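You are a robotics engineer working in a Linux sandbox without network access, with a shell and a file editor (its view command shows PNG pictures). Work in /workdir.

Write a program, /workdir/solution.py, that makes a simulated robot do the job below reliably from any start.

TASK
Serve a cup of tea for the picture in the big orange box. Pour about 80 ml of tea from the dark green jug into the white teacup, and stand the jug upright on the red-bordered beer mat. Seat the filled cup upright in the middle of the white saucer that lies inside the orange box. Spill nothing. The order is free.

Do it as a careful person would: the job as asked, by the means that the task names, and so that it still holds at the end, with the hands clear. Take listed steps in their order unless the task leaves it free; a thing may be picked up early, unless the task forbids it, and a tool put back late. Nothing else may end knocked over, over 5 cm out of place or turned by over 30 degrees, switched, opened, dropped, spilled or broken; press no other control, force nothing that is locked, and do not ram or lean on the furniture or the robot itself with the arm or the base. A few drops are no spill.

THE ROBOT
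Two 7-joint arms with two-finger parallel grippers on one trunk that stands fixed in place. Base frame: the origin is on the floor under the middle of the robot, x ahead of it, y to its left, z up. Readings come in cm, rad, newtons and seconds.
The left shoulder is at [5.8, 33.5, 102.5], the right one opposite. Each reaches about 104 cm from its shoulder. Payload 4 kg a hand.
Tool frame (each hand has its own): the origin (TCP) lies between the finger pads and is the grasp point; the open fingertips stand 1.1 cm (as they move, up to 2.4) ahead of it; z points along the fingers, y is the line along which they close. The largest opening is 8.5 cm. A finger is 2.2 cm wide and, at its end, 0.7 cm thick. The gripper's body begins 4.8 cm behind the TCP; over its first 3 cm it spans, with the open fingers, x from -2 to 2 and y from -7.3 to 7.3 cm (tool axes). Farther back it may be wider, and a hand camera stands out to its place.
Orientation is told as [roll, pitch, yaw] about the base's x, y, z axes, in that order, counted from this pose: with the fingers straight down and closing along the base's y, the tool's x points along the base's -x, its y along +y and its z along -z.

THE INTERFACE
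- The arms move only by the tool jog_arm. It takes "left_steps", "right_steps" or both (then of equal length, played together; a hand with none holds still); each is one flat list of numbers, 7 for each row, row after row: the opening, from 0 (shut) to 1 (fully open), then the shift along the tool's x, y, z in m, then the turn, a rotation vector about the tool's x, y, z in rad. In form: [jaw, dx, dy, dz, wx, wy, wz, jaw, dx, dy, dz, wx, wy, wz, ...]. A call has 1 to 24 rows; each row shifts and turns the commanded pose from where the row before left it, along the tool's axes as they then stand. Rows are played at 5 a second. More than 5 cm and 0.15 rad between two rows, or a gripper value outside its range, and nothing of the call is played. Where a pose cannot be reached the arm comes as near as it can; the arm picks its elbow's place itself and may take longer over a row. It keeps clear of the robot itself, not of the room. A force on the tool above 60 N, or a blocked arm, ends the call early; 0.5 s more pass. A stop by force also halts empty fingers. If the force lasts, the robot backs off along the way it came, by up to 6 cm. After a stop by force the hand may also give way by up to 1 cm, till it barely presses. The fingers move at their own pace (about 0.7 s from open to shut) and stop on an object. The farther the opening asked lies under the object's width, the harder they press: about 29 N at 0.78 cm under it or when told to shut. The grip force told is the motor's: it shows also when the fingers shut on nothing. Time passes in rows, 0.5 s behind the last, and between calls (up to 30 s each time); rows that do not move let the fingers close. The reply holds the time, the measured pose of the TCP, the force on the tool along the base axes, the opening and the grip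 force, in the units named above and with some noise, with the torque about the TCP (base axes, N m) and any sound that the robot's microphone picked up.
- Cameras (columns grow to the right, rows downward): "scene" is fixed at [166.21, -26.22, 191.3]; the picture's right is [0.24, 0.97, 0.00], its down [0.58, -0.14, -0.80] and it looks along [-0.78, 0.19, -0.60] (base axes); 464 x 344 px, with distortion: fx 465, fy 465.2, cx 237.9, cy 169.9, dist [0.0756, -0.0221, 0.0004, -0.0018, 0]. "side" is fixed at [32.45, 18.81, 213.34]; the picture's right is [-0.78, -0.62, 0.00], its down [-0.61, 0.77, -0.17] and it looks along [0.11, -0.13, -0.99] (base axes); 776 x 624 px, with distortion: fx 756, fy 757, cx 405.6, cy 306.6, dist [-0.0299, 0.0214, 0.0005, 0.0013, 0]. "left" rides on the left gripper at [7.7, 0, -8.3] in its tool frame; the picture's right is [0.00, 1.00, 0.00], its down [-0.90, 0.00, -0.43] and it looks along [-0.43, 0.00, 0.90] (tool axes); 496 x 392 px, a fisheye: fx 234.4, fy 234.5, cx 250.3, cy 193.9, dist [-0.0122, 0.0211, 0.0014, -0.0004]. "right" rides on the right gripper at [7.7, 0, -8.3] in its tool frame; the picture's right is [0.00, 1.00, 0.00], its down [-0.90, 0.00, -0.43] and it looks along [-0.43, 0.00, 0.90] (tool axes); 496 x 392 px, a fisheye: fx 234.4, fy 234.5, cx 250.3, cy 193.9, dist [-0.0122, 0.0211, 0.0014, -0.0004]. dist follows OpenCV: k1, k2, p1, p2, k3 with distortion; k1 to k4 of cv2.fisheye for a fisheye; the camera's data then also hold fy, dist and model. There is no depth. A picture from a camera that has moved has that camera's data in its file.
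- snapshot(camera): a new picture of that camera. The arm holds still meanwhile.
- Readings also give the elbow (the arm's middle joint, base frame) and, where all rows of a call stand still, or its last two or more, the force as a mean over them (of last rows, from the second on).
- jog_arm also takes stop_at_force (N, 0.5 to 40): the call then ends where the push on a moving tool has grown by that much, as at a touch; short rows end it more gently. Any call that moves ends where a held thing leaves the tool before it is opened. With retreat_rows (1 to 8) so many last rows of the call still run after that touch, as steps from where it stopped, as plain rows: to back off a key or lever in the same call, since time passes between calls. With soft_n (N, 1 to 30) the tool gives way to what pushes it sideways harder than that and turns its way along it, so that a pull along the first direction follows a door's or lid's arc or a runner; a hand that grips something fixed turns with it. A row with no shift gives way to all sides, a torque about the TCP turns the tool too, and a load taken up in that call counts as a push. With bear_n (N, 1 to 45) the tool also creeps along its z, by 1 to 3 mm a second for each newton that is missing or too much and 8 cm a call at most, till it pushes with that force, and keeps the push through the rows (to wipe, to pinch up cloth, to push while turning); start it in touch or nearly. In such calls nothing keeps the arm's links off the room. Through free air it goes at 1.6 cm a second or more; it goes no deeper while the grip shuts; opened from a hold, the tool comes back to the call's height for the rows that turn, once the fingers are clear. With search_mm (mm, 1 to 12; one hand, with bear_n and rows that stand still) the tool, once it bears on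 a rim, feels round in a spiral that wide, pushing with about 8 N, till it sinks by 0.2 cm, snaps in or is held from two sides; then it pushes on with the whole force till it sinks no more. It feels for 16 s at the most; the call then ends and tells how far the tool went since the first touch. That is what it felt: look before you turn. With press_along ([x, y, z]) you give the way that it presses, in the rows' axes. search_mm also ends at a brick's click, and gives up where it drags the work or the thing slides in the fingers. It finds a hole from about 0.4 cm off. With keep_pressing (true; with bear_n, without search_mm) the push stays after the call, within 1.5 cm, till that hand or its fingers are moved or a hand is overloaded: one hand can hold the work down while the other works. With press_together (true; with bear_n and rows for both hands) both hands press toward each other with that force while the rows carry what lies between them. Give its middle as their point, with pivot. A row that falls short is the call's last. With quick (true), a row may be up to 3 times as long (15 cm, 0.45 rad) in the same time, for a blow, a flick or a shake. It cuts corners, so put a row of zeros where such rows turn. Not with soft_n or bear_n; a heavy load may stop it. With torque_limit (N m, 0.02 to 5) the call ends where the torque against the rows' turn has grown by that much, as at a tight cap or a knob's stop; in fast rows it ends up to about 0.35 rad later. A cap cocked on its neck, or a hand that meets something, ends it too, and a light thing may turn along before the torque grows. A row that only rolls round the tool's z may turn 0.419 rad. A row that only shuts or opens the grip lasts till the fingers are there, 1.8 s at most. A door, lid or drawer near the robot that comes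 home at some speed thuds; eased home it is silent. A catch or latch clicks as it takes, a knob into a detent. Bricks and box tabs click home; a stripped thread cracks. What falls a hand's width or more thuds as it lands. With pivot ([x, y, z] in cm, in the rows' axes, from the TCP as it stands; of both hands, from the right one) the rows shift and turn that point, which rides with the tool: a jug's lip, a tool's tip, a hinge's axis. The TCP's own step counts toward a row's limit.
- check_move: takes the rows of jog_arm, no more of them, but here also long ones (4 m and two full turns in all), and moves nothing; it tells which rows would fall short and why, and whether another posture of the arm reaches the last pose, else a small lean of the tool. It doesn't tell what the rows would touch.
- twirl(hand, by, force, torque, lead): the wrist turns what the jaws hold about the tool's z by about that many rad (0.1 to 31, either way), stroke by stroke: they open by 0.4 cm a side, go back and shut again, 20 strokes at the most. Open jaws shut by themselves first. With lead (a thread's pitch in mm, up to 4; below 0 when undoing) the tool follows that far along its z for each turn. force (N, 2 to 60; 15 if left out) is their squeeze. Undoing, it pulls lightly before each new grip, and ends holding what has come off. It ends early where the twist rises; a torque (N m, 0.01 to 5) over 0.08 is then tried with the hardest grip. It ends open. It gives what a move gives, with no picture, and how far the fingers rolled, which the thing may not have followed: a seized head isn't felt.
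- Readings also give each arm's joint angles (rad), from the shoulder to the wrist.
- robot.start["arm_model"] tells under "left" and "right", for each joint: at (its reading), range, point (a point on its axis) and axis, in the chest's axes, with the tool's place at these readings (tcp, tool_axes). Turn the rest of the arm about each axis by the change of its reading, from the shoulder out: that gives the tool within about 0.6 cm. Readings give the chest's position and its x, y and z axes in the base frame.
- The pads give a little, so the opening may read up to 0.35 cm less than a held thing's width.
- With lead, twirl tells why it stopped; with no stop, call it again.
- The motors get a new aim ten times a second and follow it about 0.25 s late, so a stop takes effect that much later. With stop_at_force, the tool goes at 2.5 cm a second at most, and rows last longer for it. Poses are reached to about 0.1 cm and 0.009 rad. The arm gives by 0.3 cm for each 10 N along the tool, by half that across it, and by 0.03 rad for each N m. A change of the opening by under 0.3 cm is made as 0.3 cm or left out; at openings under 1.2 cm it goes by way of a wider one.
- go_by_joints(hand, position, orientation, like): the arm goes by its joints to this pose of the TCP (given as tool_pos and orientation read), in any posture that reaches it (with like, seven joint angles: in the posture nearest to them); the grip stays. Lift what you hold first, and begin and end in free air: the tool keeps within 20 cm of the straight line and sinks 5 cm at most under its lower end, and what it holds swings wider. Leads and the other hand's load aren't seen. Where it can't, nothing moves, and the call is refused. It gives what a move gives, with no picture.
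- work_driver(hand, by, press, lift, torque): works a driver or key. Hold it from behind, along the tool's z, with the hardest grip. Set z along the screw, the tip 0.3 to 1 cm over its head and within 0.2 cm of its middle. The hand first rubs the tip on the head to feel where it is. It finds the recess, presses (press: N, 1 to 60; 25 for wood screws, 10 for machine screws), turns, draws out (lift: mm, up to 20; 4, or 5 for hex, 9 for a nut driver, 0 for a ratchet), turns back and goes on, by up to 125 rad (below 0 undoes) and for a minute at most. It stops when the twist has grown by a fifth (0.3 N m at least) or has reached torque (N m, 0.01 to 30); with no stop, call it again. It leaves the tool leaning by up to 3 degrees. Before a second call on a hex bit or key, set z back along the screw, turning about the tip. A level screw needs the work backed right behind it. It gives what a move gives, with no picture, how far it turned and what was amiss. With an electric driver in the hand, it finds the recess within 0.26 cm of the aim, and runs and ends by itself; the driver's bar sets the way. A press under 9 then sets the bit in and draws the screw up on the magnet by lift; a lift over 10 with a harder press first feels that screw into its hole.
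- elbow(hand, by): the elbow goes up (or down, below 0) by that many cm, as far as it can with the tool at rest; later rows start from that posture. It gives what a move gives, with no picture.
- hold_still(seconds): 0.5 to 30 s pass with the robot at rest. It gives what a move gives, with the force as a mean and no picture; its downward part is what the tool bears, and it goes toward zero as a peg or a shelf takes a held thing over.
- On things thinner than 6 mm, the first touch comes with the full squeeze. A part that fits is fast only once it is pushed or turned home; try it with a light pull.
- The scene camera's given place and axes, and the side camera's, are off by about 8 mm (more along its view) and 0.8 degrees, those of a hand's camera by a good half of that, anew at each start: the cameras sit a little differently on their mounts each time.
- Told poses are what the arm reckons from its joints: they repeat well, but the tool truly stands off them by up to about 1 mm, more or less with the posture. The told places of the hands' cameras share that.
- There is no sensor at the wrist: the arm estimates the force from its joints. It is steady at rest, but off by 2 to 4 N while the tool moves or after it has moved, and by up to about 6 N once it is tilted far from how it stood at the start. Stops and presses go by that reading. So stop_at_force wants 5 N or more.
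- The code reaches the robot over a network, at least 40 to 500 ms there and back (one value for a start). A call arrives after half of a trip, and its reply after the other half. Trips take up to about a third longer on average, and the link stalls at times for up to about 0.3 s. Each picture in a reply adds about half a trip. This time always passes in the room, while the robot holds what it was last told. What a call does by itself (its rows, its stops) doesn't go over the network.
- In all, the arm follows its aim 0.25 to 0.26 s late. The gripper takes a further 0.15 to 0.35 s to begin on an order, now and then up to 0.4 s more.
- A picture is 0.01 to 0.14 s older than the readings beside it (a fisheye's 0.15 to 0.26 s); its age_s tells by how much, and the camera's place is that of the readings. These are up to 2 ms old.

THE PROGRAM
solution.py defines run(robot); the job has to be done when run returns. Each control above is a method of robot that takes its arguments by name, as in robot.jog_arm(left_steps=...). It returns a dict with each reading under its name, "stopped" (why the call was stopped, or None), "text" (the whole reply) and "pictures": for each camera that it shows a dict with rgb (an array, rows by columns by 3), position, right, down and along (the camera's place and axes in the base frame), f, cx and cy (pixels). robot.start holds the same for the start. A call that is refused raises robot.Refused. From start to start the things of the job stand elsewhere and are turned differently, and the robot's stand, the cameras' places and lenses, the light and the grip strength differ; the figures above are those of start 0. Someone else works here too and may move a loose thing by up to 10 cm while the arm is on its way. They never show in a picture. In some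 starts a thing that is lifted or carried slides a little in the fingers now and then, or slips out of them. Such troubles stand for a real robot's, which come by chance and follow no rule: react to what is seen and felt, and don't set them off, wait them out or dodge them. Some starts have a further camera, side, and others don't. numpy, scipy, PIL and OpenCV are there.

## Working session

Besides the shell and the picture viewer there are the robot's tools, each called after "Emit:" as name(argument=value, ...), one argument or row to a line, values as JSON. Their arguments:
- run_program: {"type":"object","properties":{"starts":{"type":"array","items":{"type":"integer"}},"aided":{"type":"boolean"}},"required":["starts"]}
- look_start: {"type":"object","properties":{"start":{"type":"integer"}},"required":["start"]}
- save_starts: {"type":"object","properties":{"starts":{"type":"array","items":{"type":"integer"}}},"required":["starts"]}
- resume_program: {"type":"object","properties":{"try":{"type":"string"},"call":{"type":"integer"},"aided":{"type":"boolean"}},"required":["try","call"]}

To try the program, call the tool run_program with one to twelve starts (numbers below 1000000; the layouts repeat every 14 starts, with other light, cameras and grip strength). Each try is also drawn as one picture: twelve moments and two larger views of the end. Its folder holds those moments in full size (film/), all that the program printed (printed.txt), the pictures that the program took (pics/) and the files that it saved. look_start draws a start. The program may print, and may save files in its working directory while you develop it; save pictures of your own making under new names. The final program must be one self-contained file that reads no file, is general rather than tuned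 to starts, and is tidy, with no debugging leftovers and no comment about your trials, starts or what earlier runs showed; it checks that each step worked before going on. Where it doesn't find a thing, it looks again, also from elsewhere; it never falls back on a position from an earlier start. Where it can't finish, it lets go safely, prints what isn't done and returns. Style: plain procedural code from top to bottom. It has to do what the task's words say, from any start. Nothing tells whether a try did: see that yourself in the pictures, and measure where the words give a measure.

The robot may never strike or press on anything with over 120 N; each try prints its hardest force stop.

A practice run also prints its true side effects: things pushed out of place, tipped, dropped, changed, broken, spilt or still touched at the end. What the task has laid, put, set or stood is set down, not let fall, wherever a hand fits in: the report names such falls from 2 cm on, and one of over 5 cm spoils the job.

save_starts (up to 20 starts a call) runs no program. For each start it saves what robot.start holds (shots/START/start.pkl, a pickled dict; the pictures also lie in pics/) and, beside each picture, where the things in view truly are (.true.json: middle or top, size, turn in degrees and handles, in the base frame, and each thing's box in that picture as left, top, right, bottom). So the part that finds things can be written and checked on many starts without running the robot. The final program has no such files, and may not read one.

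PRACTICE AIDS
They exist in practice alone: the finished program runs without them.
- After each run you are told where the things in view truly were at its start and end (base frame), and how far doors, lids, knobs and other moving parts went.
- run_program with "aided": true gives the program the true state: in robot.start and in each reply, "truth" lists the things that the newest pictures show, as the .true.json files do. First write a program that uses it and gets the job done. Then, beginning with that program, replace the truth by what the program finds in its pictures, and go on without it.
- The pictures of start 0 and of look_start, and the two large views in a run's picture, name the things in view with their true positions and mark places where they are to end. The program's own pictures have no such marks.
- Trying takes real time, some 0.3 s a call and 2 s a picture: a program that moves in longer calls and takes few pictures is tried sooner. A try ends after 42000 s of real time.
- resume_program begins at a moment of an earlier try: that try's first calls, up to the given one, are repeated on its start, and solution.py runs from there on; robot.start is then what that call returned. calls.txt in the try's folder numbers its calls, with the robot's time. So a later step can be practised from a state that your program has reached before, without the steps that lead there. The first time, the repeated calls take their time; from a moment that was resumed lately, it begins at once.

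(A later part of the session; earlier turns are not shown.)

```bash
cd /workdir && tail -n 12 /tmp/f1.txt | cut -c1-200; echo ----; tail -n 25 /tmp/f2.txt | cut -c1-200; pgrep -af fake.py; cat build.sh; wc -l src/*.py
```

```text
23 left move cup. | [h150 l32 r2.8 o-7 to [19. 40.]] | left pour jug. | [h-156 l38 r1.1 o0] | left serve cup. | [h165 l44 r1.0D o-5] | Done, with about 76 ml of tea in cup. t=302 cpu=37 low -1.8 jug 0
9 left move cup. | [h150 l32 r3.1 o-8 to [19. 40.]] | left pour jug. | [h-156 l26 r0.7 o0] | left serve cup. | [h165 l44 r1.0D o-4] | Done, with about 76 ml of tea in cup. t=321 cpu=36 low 0.2 jug 0.2
37 left move cup. | [h150 l32 r3.4 o-7 to [19. 40.]] | left pour jug. | [h-156 l32 r1.0 o0] | left serve cup. | [h165 l44 r1.0D o-5] | Done, with about 76 ml of tea in cup. t=311 cpu=38 low 1.0 jug 0.
107 left move cup. | [h150 l32 r4.0 o-6 to [13. 40.]] | left pour jug. | [h-167 l38 r0.9 o-7 to [14. 58.]] | left move jug. | [h-167 l32 r4.0 o0] | left serve cup. | [h165 l44 r1.0D o-4] | Done, with 
121 left move cup. | [h150 l32 r3.5 o-6 to [13. 40.]] | left pour jug. | [h-156 l26 r0.7 o0] | left move cup. | [h150 l32 r4.0 o-6 to [13. 40.]] | left serve cup. | [h-165 l44 r1.0D o-5] | Done, with 
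135 left move cup. | [h150 l32 r2.7 o-6 to [13. 40.]] | left pour jug. | [h-156 l26 r0.8 o0] | left move cup. | [h150 l32 r4.0 o-6 to [13. 40.]] | left serve cup. | [h-180 l44 r1.0D o-5] | Done, with 
0 left move jug. | [h150 l11 r4.0 o0 to [ 7. 70.]] | left pour jug. | [h-156 l26 r1.8 o0] | right serve cup. | [h-180 l44 r1.0 o15] | Done, with about 76 ml of tea in cup. t=360 cpu=72 low 2.0 jug 0.1
14 left move jug. | [h150 l11 r4.0 o0 to [ 7. 70.]] | left pour jug. | [h-156 l26 r2.0 o0] | right serve cup. | [h165 l44 r1.0 o15] | Done, with about 76 ml of tea in cup. t=366 cpu=71 low 1.3 jug 0.1
28 left move jug. | [h150 l11 r4.0 o0 to [ 7. 70.]] | left pour jug. | [h-156 l32 r1.6 o0] | right serve cup. | [h-165 l44 r1.0 o15] | Done, with about 76 ml of tea in cup. t=381 cpu=66 low 0.3 jug 0.
10 left move cup. | [h-14 l44 r4.0 o0 to [ 7. 52.]] | left pour jug. | [h-156 l32 r2.3 o0] | right serve cup. | [h14 l44 r1.0D o0] | Done, with about 76 ml of tea in cup. t=354 cpu=79 low -3.3 jug 0.1
----
4 left move jug. | [h-156 l32 r3.7 o0 to [13. 64.]] | right pour jug. | [h156 l32 r1.6 o6] | right serve cup. | [h0 l44 r1.0D o0] | Done, with about 76 ml of tea in cup. t=384 cpu=85 low 0.1 jug 0.2 c
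18 left move jug. | [h-167 l32 r3.3 o0 to [13. 64.]] | right pour jug. | [h156 l32 r1.6 o6] | right serve cup. | [h0 l44 r1.0D o0] | Done, with about 76 ml of tea in cup. t=401 cpu=99 low -1.4 jug 0.2
32 left move jug. | [h-156 l32 r3.8 o0 to [ 7. 64.]] | right pour jug. | [h156 l38 r0.6 o6] | right serve cup. | [h0 l44 r1.0D o0] | Done, with about 76 ml of tea in cup. t=372 cpu=96 low -3.0 jug 0.1
13 left move cup. | [h-14 l44 r4.0 o-11 to [13. 58.]] | right pour jug. | [h-168 l26 r1.1 o0] | right serve cup. | [h45 l44 r1.0D o-4] | {sp0.5} | Done, with about 76 ml of tea in cup. t=361 cpu=88 lo
27 left move cup. | [h-14 l44 r4.0 o-10 to [13. 58.]] | right pour jug. | [h-156 l26 r1.1 o0] | right serve cup. | [h45 l44 r0.9D o-4] | Done, with about 76 ml of tea in cup. t=387 cpu=97 low -2.8 jug
1 left pour jug. | [h-156 l32 r2.3 o0] | right serve cup. | [h59 l44 r1.0D o-5] | Done, with about 76 ml of tea in cup. t=308 cpu=43 low -4.0 jug 0.1 cup 0.1 ('survey/look_at/take_turn/park/travel/tra
3 left pour jug. | [h-168 l26 r1.2 o0] | right serve cup. | [h165 l44 r1.0 o15] | Done, with about 76 ml of tea in cup. t=306 cpu=16 low 0.8 jug 0.0 cup 0.2 ('do_job/pick/pick/set_jaw/play', 'left', a
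5 left pour jug. | [h-167 l38 r2.7 o0] | right serve cup. | [h-165 l44 r1.0 o15] | Done, with about 76 ml of tea in cup. t=309 cpu=27 low 1.9 jug 0.2 cup 0.2 ('do_job/carry/glide/play', 'right', array
#!/bin/sh
cd /workdir
python - "$@" <<'P'
import glob,sys
s='\n\n\n'.join(open(f).read().strip('\n') for f in sorted(glob.glob('src/[a-y]_*.py')))+'\n'
if 'final' not in sys.argv: s+=open('devrun.py').read()
open('solution.py','w').write(s);compile(s,'solution.py','exec');print(s.count('\n'),'lines')
P
  118 src/a_head.py
  181 src/b_arm.py
  459 src/c_plan.py
   95 src/d_move.py
  137 src/e_see.py
  204 src/f_find.py
  211 src/g_look.py
  237 src/h_job.py
 1642 total
```

```bash
cd /workdir && cp -r src src_bak7 && ./build.sh final && awk 'length>120' solution.py | wc -l && sed -n 1,420p solution.py
```

```text
1648 lines
0
"""Pour 80 ml of tea, stand the jug on the beer mat and seat the cup on the saucer in the box.

Lengths are in cm and angles in rad, in the robot's base frame. A pose is a 4 x 4 matrix.
A thing's own frame has its origin under the middle of its foot and its x axis toward its handle.
"""
import contextlib
import itertools

import cv2
import numpy as np
from scipy.sparse.csgraph import dijkstra
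from scipy.spatial.transform import Rotation

WANTED_ML, ENOUGH_ML, AFTERFLOW_ML = 80.0, 73.0, 2.0
ON_MAT, ON_SAUCER = 1.3, 0.8  # how far off the middle the jug and the cup may seem to stand

# The counter and the box. The box's frame: origin on the counter under the middle of the
# opening that faces the robot, x into the box, y to the left. The box narrows to the back.
COUNTER_Z = 94.0
COUNTER_FRONT, COUNTER_END = 7.0, 64.0  # the counter reaches at least to this x and y, with room for a thing's foot
BOX_DEPTH, BOX_HALF, BOX_BACK_HALF, BOX_WALL = 43.3, 28.4, 20.0, 1.2
BOX_UNDERSIDE, BOX_FLOOR, BOX_TOP = 5.0, 6.4, 44.9

# The things. Profiles give the radius at heights over the foot.
CUP_HEIGHT, CUP_RADIUS = 6.2, 4.05
ML_PER_CM, EMPTY_DEPTH = 40.0, 5.58
JUG_HEIGHT, JUG_RADIUS, JUG_TAPER = 8.6, 3.65, 0.25
JUG_LIP = np.array([-3.8, 0.0, 8.55])
MAT_SIDE, MAT_HEIGHT = 9.4, 0.2
SAUCER_RADIUS, SAUCER_HEIGHT, SAUCER_WELL = 7.4, 2.4, 0.5

HANDS = ("left", "right")
FINGERS_DOWN = np.diag([-1.0, 1.0, -1.0, 1.0])
CARRY_HEIGHT = 1.5
CHANCE = np.random.default_rng(0)


class Trouble(Exception):
    """A step did not work; the job goes on from a new look if it can."""


# ---------------------------------------------------------------- poses

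def other(hand):
    return HANDS[1 - HANDS.index(hand)]


def shift(x=0.0, y=0.0, z=0.0):
    x, y, z = np.broadcast_arrays(x, y, z)
    pose = np.tile(np.eye(4), x.shape + (1, 1))
    pose[..., 0, 3], pose[..., 1, 3], pose[..., 2, 3] = x, y, z
    return pose


def spin(axis, angle):
    """Turn about the x, y or z axis (0, 1 or 2)."""
    pose = np.tile(np.eye(4), np.shape(angle) + (1, 1))
    i, j = (axis + 1) % 3, (axis + 2) % 3
    pose[..., i, i] = pose[..., j, j] = np.cos(angle)
    pose[..., j, i], pose[..., i, j] = np.sin(angle), -np.sin(angle)
    return pose


def upright(x, y, z, yaw):
    return shift(x, y, z) @ spin(2, yaw)


def small_motion(six):
    """Pose from a shift and a rotation vector."""
    six = np.asarray(six, float)
    pose = shift(*np.moveaxis(six[..., :3], -1, 0))
    pose[..., :3, :3] = Rotation.from_rotvec(six[..., 3:]).as_matrix()
    return pose


def apply(pose, points):
    return points @ np.swapaxes(pose[..., :3, :3], -1, -2) + pose[..., None, :3, 3]


def rotation_vector(turn):
    axis = np.stack([turn[..., 2, 1] - turn[..., 1, 2], turn[..., 0, 2] - turn[..., 2, 0],
                     turn[..., 1, 0] - turn[..., 0, 1]], -1) / 2
    sine = np.linalg.norm(axis, axis=-1, keepdims=True)
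    cosine = (turn[..., 0, 0] + turn[..., 1, 1] + turn[..., 2, 2] - 1)[..., None] / 2
    return axis * np.arctan2(sine, cosine) / np.maximum(sine, 1e-12)


def yaw_of(pose):
    return np.arctan2(pose[..., 1, 0], pose[..., 0, 0])


def tilt_of(pose):
    return np.arccos(np.clip(pose[..., 2, 2], -1, 1))


def wrap(angle):
    return (angle + np.pi) % (2 * np.pi) - np.pi


def apart(a, b):
    """Level distance between two poses."""
    return np.linalg.norm(a[..., :2, 3] - b[..., :2, 3], axis=-1)


def leaning_hand(heading, lean):
    """Tool axes with the fingers leaning from straight down toward heading, the camera on top."""
    return spin(2, heading) @ spin(1, -lean) @ spin(2, np.pi) @ FINGERS_DOWN


def between(a, b, step=1.5, turn=0.06):
    """Poses on the straight way from a (left out) to b."""
    vector = Rotation.from_matrix(a[:3, :3].T @ b[:3, :3]).as_rotvec()
    way = b[:3, 3] - a[:3, 3]
    count = int(max(1, np.ceil(np.linalg.norm(way) / step), np.ceil(np.linalg.norm(vector) / turn)))
    return np.array([shift(*way * k) @ a @ small_motion([0, 0, 0, *vector * k])
                     for k in np.arange(1, count + 1) / count])


# ---------------------------------------------------------------- the arms and the room

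# Balls (x, y, z, radius) that cover the hand in its tool frame, and the things in theirs.
HAND_BALLS = np.array(
    [(0, 0, -7.3, 2.6), (0, 0, -10.5, 4.2), (0, 0, -15, 4.4), (0, 0, -20, 4.4), (0, 0, -25.5, 4.6),
     (8.3, 0, -9.6, 2.5), (5.6, 2.6, -16, 3.2), (5.6, -2.6, -16, 3.2)]
    + [(0, side * y, z, r) for side in (1, -1)
       for y, z, r in ((4.6, 0.3, 1.3), (4.9, -1.7, 1.4), (5.5, -3.8, 1.9), (5.2, -6.8, 2.4))])
BALLS = {
    "jug": np.array([(0, 0, 2.6, 3.9), (0, 0, 5.0, 3.6), (0, 0, 7.2, 3.4), (-3.0, 0, 8.2, 1.0), (4.8, 0, 6.5, 2.0)]),
    "cup": np.array([(0, 0, 1.6, 4.3), (0, 0, 4.6, 4.4), (5.5, 0, 3.6, 2.1)]),
}
# Balls along the arm: from which joint to which, how far between them, radius.
ARM_BALLS = np.array([(1, 3, 0.0, 6.8), (1, 3, 0.2, 6.8), (1, 3, 0.4, 6.8), (1, 3, 0.6, 7.2), (1, 3, 0.8, 7.9),
                      (1, 3, 1.0, 7.9), (3, 5, 0.25, 6.0), (3, 5, 0.5, 5.2), (3, 5, 0.75, 5.2), (3, 5, 1.0, 5.8)])
# The trunk's post and head, in the chest's frame.
TRUNK_BALLS = np.array([(-8, 0, z, 5.0) for z in range(-10, 42, 8)] + [(-7, y, 46, 8.0) for y in (-4, 4)])


def placed(balls, pose):
    return np.c_[apply(pose, balls[:, :3]), balls[:, 3]]


def read_arm(start, hand):
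    model = start["arm_model"][hand]
    chest = shift(*start["chest position"])
    chest[:3, :3] = np.transpose(start["chest axes"])
    points = apply(chest, np.array(model["point"]))
    axes = np.array(model["axis"]) @ chest[:3, :3].T
    axes /= np.linalg.norm(axes, axis=1, keepdims=True)
    twists = np.zeros((7, 4, 4))
    for twist, axis, point in zip(twists, axes, points):
        twist[:3, :3] = np.cross(np.eye(3), axis)
        twist[:3, 3] = np.cross(point, axis)
    tool = shift(*model["tcp"])
    tool[:3, :3] = Rotation.from_matrix(np.transpose(model["tool_axes"])).as_matrix()
    low, high = np.transpose(model["range"])
    low[3] = 0.2  # a straight elbow is no place to work from
    return {"at": np.array(model["at"]), "low": low, "high": high, "points": points, "axes": axes,
            "twists": twists, "tool": chest @ tool, "trunk": placed(TRUNK_BALLS, chest)}


def forward(arm, joints):
    """Tool poses, and the joints' points and axes, for rows of joint angles."""
    frame = np.tile(np.eye(4), (len(joints), 1, 1))
    points, axes = np.empty((2, len(joints), 7, 3))
    for i, twist in enumerate(arm["twists"]):
        points[:, i] = frame[:, :3, :3] @ arm["points"][i] + frame[:, :3, 3]
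        axes[:, i] = frame[:, :3, :3] @ arm["axes"][i]
        angle = (joints[:, i] - arm["at"][i])[:, None, None]
        frame = frame @ (np.eye(4) + np.sin(angle) * twist + (1 - np.cos(angle)) * (twist @ twist))
    return frame @ arm["tool"], points, axes


def rates_of(tool, points, axes):
    """How the tool shifts (in m) and turns as each joint turns."""
    return np.concatenate([np.cross(axes, tool[:, None, :3, 3] - points) / 100, axes], 2)


def joint_step(arm, joints, goal, damping=1e-4):
    """The least change of the joints toward the goal poses, which is how the arm itself moves."""
    tool, points, axes = forward(arm, joints)
    error = np.c_[(goal[..., :3, 3] - tool[:, :3, 3]) / 100,
                  rotation_vector(goal[..., :3, :3] @ np.swapaxes(tool[:, :3, :3], 1, 2))]
    rates = rates_of(tool, points, axes)
    normal = np.swapaxes(rates, 1, 2) @ rates + damping * np.eye(6)
    return (rates @ np.linalg.solve(normal, error[..., None]))[..., 0]


def miss(tool, goal):
    turn = rotation_vector(goal[..., :3, :3] @ np.swapaxes(tool[..., :3, :3], -1, -2))
    return np.linalg.norm(goal[..., :3, 3] - tool[..., :3, 3], axis=-1) + 20 * np.linalg.norm(turn, axis=-1)


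def postures(arm, goals, now, tries=12):
    """Postures that reach the goal poses: the goals' numbers and the joint angles."""
    which = np.repeat(np.arange(len(goals)), tries)
    offset = goals[which, :2, 3] - arm["points"][1, :2]
    scatter = np.resize([1, 1, 2.5], (len(which), 1)) * [0.4, 0.3, 0.7, 0.2, 0.8, 0.4, 1.2]
    joints = CHANCE.normal([0, 0.3, 0, 1.4, 0, 1.2, 0], scatter)
    joints[:, 0] += np.arctan2(offset[:, 1], offset[:, 0]) * np.sign(arm["axes"][0, 2])
    joints[::tries] = now
    for damping in [1e-2] * 14 + [1e-4] * 10:
        joints = joints + np.clip(joint_step(arm, joints, goals[which], damping), -0.5, 0.5)
        joints = np.clip(wrap(joints), arm["low"] + 0.08, arm["high"] - 0.08)
    good = miss(forward(arm, joints)[0], goals[which]) < 0.1
    return which[good], joints[good]


def link_centres(points):
    first, last = ARM_BALLS[:, 0].astype(int), ARM_BALLS[:, 1].astype(int)
    return points[:, first] + (points[:, last] - points[:, first]) * ARM_BALLS[:, 2, None]


def gap_to_balls(balls, centres):
    square = (centres ** 2).sum(-1)[..., None] - 2 * centres @ balls[:, :3].T + (balls[:, :3] ** 2).sum(-1)
    return (np.sqrt(np.maximum(square, 0)) - balls[:, 3]).min(-1)


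def gap_to_box(box, centres, walls_only=False):
    x, y, z = np.moveaxis(apply(np.linalg.inv(box), centres), -1, 0)
    y = np.abs(y) + np.clip(x / BOX_DEPTH, 0, 1) * (BOX_HALF - BOX_BACK_HALF)
    z = BOX_TOP / 2 if walls_only else z
    outside = np.hypot(np.maximum(y - BOX_HALF, 0), np.maximum(z - BOX_TOP, 0))
    inside = np.minimum(BOX_HALF - BOX_WALL - y, np.minimum(BOX_TOP - BOX_WALL - z, z - BOX_FLOOR + 1.5))
    return np.hypot(np.maximum(np.maximum(outside, inside), 0), np.maximum(np.maximum(-x, x - BOX_DEPTH), 0))


def line_of_sight(world, eyes, points):
    """How far the lines from the eyes to the points keep off the box."""
    line = eyes[..., None, :] + (points - eyes)[..., None, :] * np.linspace(0, 1, 30)[:, None]
    return gap_to_box(world["box"], line).min(-1)


def gap_to_thing(name, pose, centres):
    radius, height, handle = {"jug": (JUG_RADIUS + 0.2, JUG_HEIGHT, 6.7), "cup": (CUP_RADIUS, CUP_HEIGHT, 7.4),
                              "saucer": (SAUCER_RADIUS, SAUCER_HEIGHT, 1.0)}[name]
    x, y, z = np.moveaxis(apply(np.linalg.inv(pose), centres), -1, 0)
    level = np.minimum(np.hypot(x, y) - radius, np.hypot(x - np.clip(x, 0, handle - 0.5), y) - 0.5)
    return np.hypot(np.maximum(level, 0), np.maximum(z - height, 0))


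def overhang(world, places):
    """How far these places lie beyond the part of the counter that is sure to be there, or on which things stand."""
    x, y, _ = apply(np.linalg.inv(world["box"]), places).T
    things = (np.linalg.inv(world["box"]) @ [world["jug"], world["cup"], world["mat"]])[:, :2, 3]
    return np.maximum(min(COUNTER_FRONT, *things[:, 0]) - x, np.abs(y) - max(COUNTER_END, *np.abs(things[:, 1])))


def rest_of_robot(world, hand):
    """Balls that cover the trunk, and the other arm if its posture is given."""
    trunk = world["arms"][hand]["trunk"]
    if other(hand) not in world["joints"]:
        return trunk
    tool, points, _ = forward(world["arms"][other(hand)], world["joints"][other(hand)][None])
    return np.r_[trunk, np.c_[link_centres(points)[0], ARM_BALLS[:, 3]], placed(HAND_BALLS, tool[0])]


def hand_room(world, tool, touching=None, held=None):
    """Spare room (good above 0) round the hand, and round the thing `touching` if it is held at those poses."""
    centres, radii = apply(tool, HAND_BALLS[:, :3]), HAND_BALLS[:, 3]
    room = np.minimum(gap_to_box(world["box"], centres) - radii - 2.0, 4 * (centres[..., 2] - radii - COUNTER_Z - 0.6))
    others = [name for name in ("jug", "cup", "saucer") if name != touching and name in world]
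    for name in others:
        room = np.minimum(room, 4 * (gap_to_thing(name, world[name], centres) - radii - 0.7))
    room = room.min(-1)
    if held is not None:
        centres, radii = apply(held, BALLS[touching][:, :3]), BALLS[touching][:, 3]
        room = np.minimum(room, 3 * (gap_to_box(world["box"], centres, True) - radii - 1.5).min(-1))
        for name in set(others) - {"saucer"}:
            gap = (gap_to_thing(name, world[name], centres) - radii).min(-1)
            gap += np.maximum(1 - apart(held, world[touching]) / 3, 0)  # it may be drawn out from a tight spot
            room = np.minimum(room, np.where(tilt_of(held) > 0.1, 20 * gap, 5 * (gap - 0.8)))
    return room


def arm_room(world, hand, joints, steady=True):
    """Spare room (good above 0) round the arm's links and in its joints' ranges; also the tool poses.

    An arm that has to be steady has no room near a singular posture.
    """
    arm = world["arms"][hand]
    tool, points, axes = forward(arm, joints)
    links, radii = link_centres(points)[:, 1:], ARM_BALLS[1:, 3]
    room = np.minimum(gap_to_box(world["box"], links) - 2.5, links[..., 2] - COUNTER_Z - 4)
    for name in ("jug", "cup"):
        if name in world:
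            room = np.minimum(room, gap_to_thing(name, world[name], links[:, 5:]).min(1, keepdims=True) - 2)
    loaded = np.r_[HAND_BALLS, [(0, 0, 0, 5.0)]]
    fingers = apply(tool, loaded[:, :3])
    robot = rest_of_robot(world, hand)
    room = (np.minimum(room, gap_to_balls(robot, links) - 4) - radii).min(1)
    room = np.minimum(room, (gap_to_balls(robot, fingers) - loaded[:, 3] - 3).min(1))
    for own in (points[:, 0], points[:, 1], (points[:, 1] + points[:, 2]) / 2, points[:, 2]):
        room = np.minimum(room, (np.linalg.norm(fingers - own[:, None], axis=2) - loaded[:, 3] - 8).min(1))
    if steady:
        least_rate = np.linalg.svd(rates_of(tool, points, axes), compute_uv=False)[:, -1]
        room = np.minimum(room, 130 * (least_rate - 0.033))
    return np.minimum(room, 20 * (np.minimum(joints - arm["low"], arm["high"] - joints).min(1) - 0.04)), tool


# ---------------------------------------------------------------- planning
# A station of a carried thing is (x, y, z, yaw, tip): where its foot would stand if it were not
# tipped, and how far it is tipped about the jug's lip. Plans are a dict of arrays, a row for each.

STAND_OFF = 10.0
CLEAR_HEIGHT = 11.0
PLENTY = 4.0
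# The lip while pouring: at each tip, how far it is short of the cup's middle and over its rim.
POUR_TIP = np.radians([0, 15, 30, 50, 70, 86])
POUR_SHORT = [5.6, 3.6, 2.0, 1.6, 1.5, 1.5]
POUR_OVER = [3.85, 4.3, 4.0, 2.9, 2.2, 2.0]
ML_PER_RAD = 230.0
# The cup's way from beside the box into it, in the box's frame.
ROUND_THE_EDGE = np.array([(1.0, 11), (-7.8, 4), (-7.8, -5), (-1.0, -14)]) + [0, BOX_HALF]
SERVE_HEIGHT = BOX_FLOOR + SAUCER_HEIGHT + CARRY_HEIGHT


def station_of(pose):
    return np.array([*pose[:3, 3], yaw_of(pose), 0.0])


def pose_at(station):
    x, y, z, yaw, tip = np.moveaxis(station, -1, 0)
    return upright(x, y, z, yaw) @ shift(*JUG_LIP) @ spin(1, -tip) @ shift(*-JUG_LIP)


def stations(x, y, z, yaw, tip=0.0):
    return np.stack(np.broadcast_arrays(x, y, z, yaw, tip), -1)


def pour_station(cup, yaw, tip):
    back = np.interp(tip, POUR_TIP, POUR_SHORT) - JUG_LIP[0]
    height = cup[2, 3] + CUP_HEIGHT + np.interp(tip, POUR_TIP, POUR_OVER) - JUG_LIP[2]
    return stations(cup[0, 3] + back * np.cos(yaw), cup[1, 3] + back * np.sin(yaw), height, yaw, tip)


def grasps(name, use):
    """Tool poses in the thing's frame, and what each costs. The fingers keep off handle and spout."""
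    if name == "cup":
        choices = [(heading, lean, 3.9, 0.3 + 0.008 * lean, abs(lean - 50) / 50)
                   for lean, ahead, behind in ((15, 60, 135), (32, 60, 150), (44, 60, 165), (58, 60, 999))
                   for heading in range(-180, 180, 15) if abs(heading) <= ahead or abs(heading) >= behind]
    else:
        choices = [(180 + off, lean, height, 0.0, abs(off) / 40 + abs(lean - 33) / 20)
                   for lean, height in ((27, 5.4), (33, 5.6), (38, 5.9)) for off in (-24, -12, 0, 12, 24)]
        if use != "pour":
            choices += [(180 + off, 12, 5.4, 0.0, 0.5) for off in (-30, 0, 30)]
            choices += [(off, lean, 5.6 - lean / 80, min(lean / 50, 0.6), 0.8)
                        for lean in (10, 30, 45) for off in range(-45, 46, 15)]
    heading, lean, height, back, cost = np.transpose(choices)
    return shift(z=height) @ leaning_hand(np.radians(heading), np.radians(lean)) @ shift(z=-back), cost


def rows_of(plans, rows):
    return {key: value[rows] for key, value in plans.items()}


def merit(plans):
    return plans["room"] - plans["cost"]


def best_of(plans, count):
    """The best plans, but no more than a few of those that differ only in the arm's posture."""
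    plans = rows_of(plans, np.argsort(-merit(plans)))
    kind = np.c_[plans["grasp"][:, :3, 2], plans["way"][:, -1]].round(2)
    seen, rank = {}, []
    for key in map(tuple, kind):
        seen[key] = seen.get(key, 0) + 1
        rank.append(seen[key])
    return rows_of(plans, np.argsort(np.array(rank) * 1.0 - merit(plans))[:count])


def follow(world, hand, plans, tools, touching, held=False):
    """Move each plan's arm through its row of tool poses; keep the plans that have room all the way."""
    things = tools @ np.linalg.inv(plans["grasp"])[:, None] if held else None
    plans = dict(plans, room=np.minimum(plans["room"], hand_room(world, tools, touching, things).min(1)),
                 row=np.arange(len(tools)))
    for step in range(tools.shape[1]):
        plans = rows_of(plans, plans["room"] > world["margin"])
        goal, joints = tools[plans["row"], step], plans["joints"]
        for _ in range(2):
            joints = joints + joint_step(world["arms"][hand], joints, goal)
        room, tool = arm_room(world, hand, joints)
        jump = np.abs(joints - plans["joints"]).max(1)
        plans["room"] = np.min([plans["room"], room, 12 - 20 * jump, 10 - 20 * miss(tool, goal)], 0)
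        plans["joints"] = joints
    del plans["row"]
    return rows_of(plans, plans["room"] > world["margin"])


def spread(way, step=3.0, turn=0.16):
    """Stations in small steps along rows of ways, the first station left out."""
    parts = []
    for k in range(way.shape[1] - 1):
        leg = way[:, k + 1] - way[:, k]
        size = np.maximum(np.linalg.norm(leg[:, :3], axis=1) / step, np.abs(leg[:, 3:]).max(1) / turn)
        count = int(np.ceil(size.max(initial=1)))
        parts.append(way[:, k, None] + leg[:, None] * (np.arange(1, count + 1) / count)[:, None])
    return np.concatenate(parts, 1)


def carry_on(world, hand, name, plans, way):
    """Lengthen each plan by its row of further stations."""
    tools = pose_at(spread(np.concatenate([plans["way"][:, -1:], way], 1))) @ plans["grasp"][:, None]
    return follow(world, hand, dict(plans, way=np.concatenate([plans["way"], way], 1)), tools, name, True)


def carry_low(world, hand, name, plans, goal):
    """Lengthen each plan by a level way to its goal station, round whatever stands between."""
    here = plans["way"][:, -1]
    across = (goal - here)[:, [1, 0]] * [1, -1]
    across /= np.linalg.norm(across, axis=1, keepdims=True) + 1e-6
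    best, via = np.full(len(here), -np.inf), (here + goal) / 2
    for aside in (0, 6, -6, 12, -12, 19, -19):
        rows = np.flatnonzero(best < PLENTY - abs(aside) / 6)
        trial = (here + goal)[rows] / 2 + np.pad(aside * across[rows], ((0, 0), (0, 3)))
        things = pose_at(spread(np.stack([here[rows], trial, goal[rows]], 1), 4.0, 0.4))
        room = hand_room(world, things @ plans["grasp"][rows, None], name, things).min(1)
        off_counter = np.maximum(overhang(world, trial[:, :3]), 0)
        score = np.minimum(room, PLENTY) - abs(aside) / 6 - off_counter / 3 - 100 * (room < world["margin"])
        via[rows[score > best[rows]]] = trial[score > best[rows]]
```

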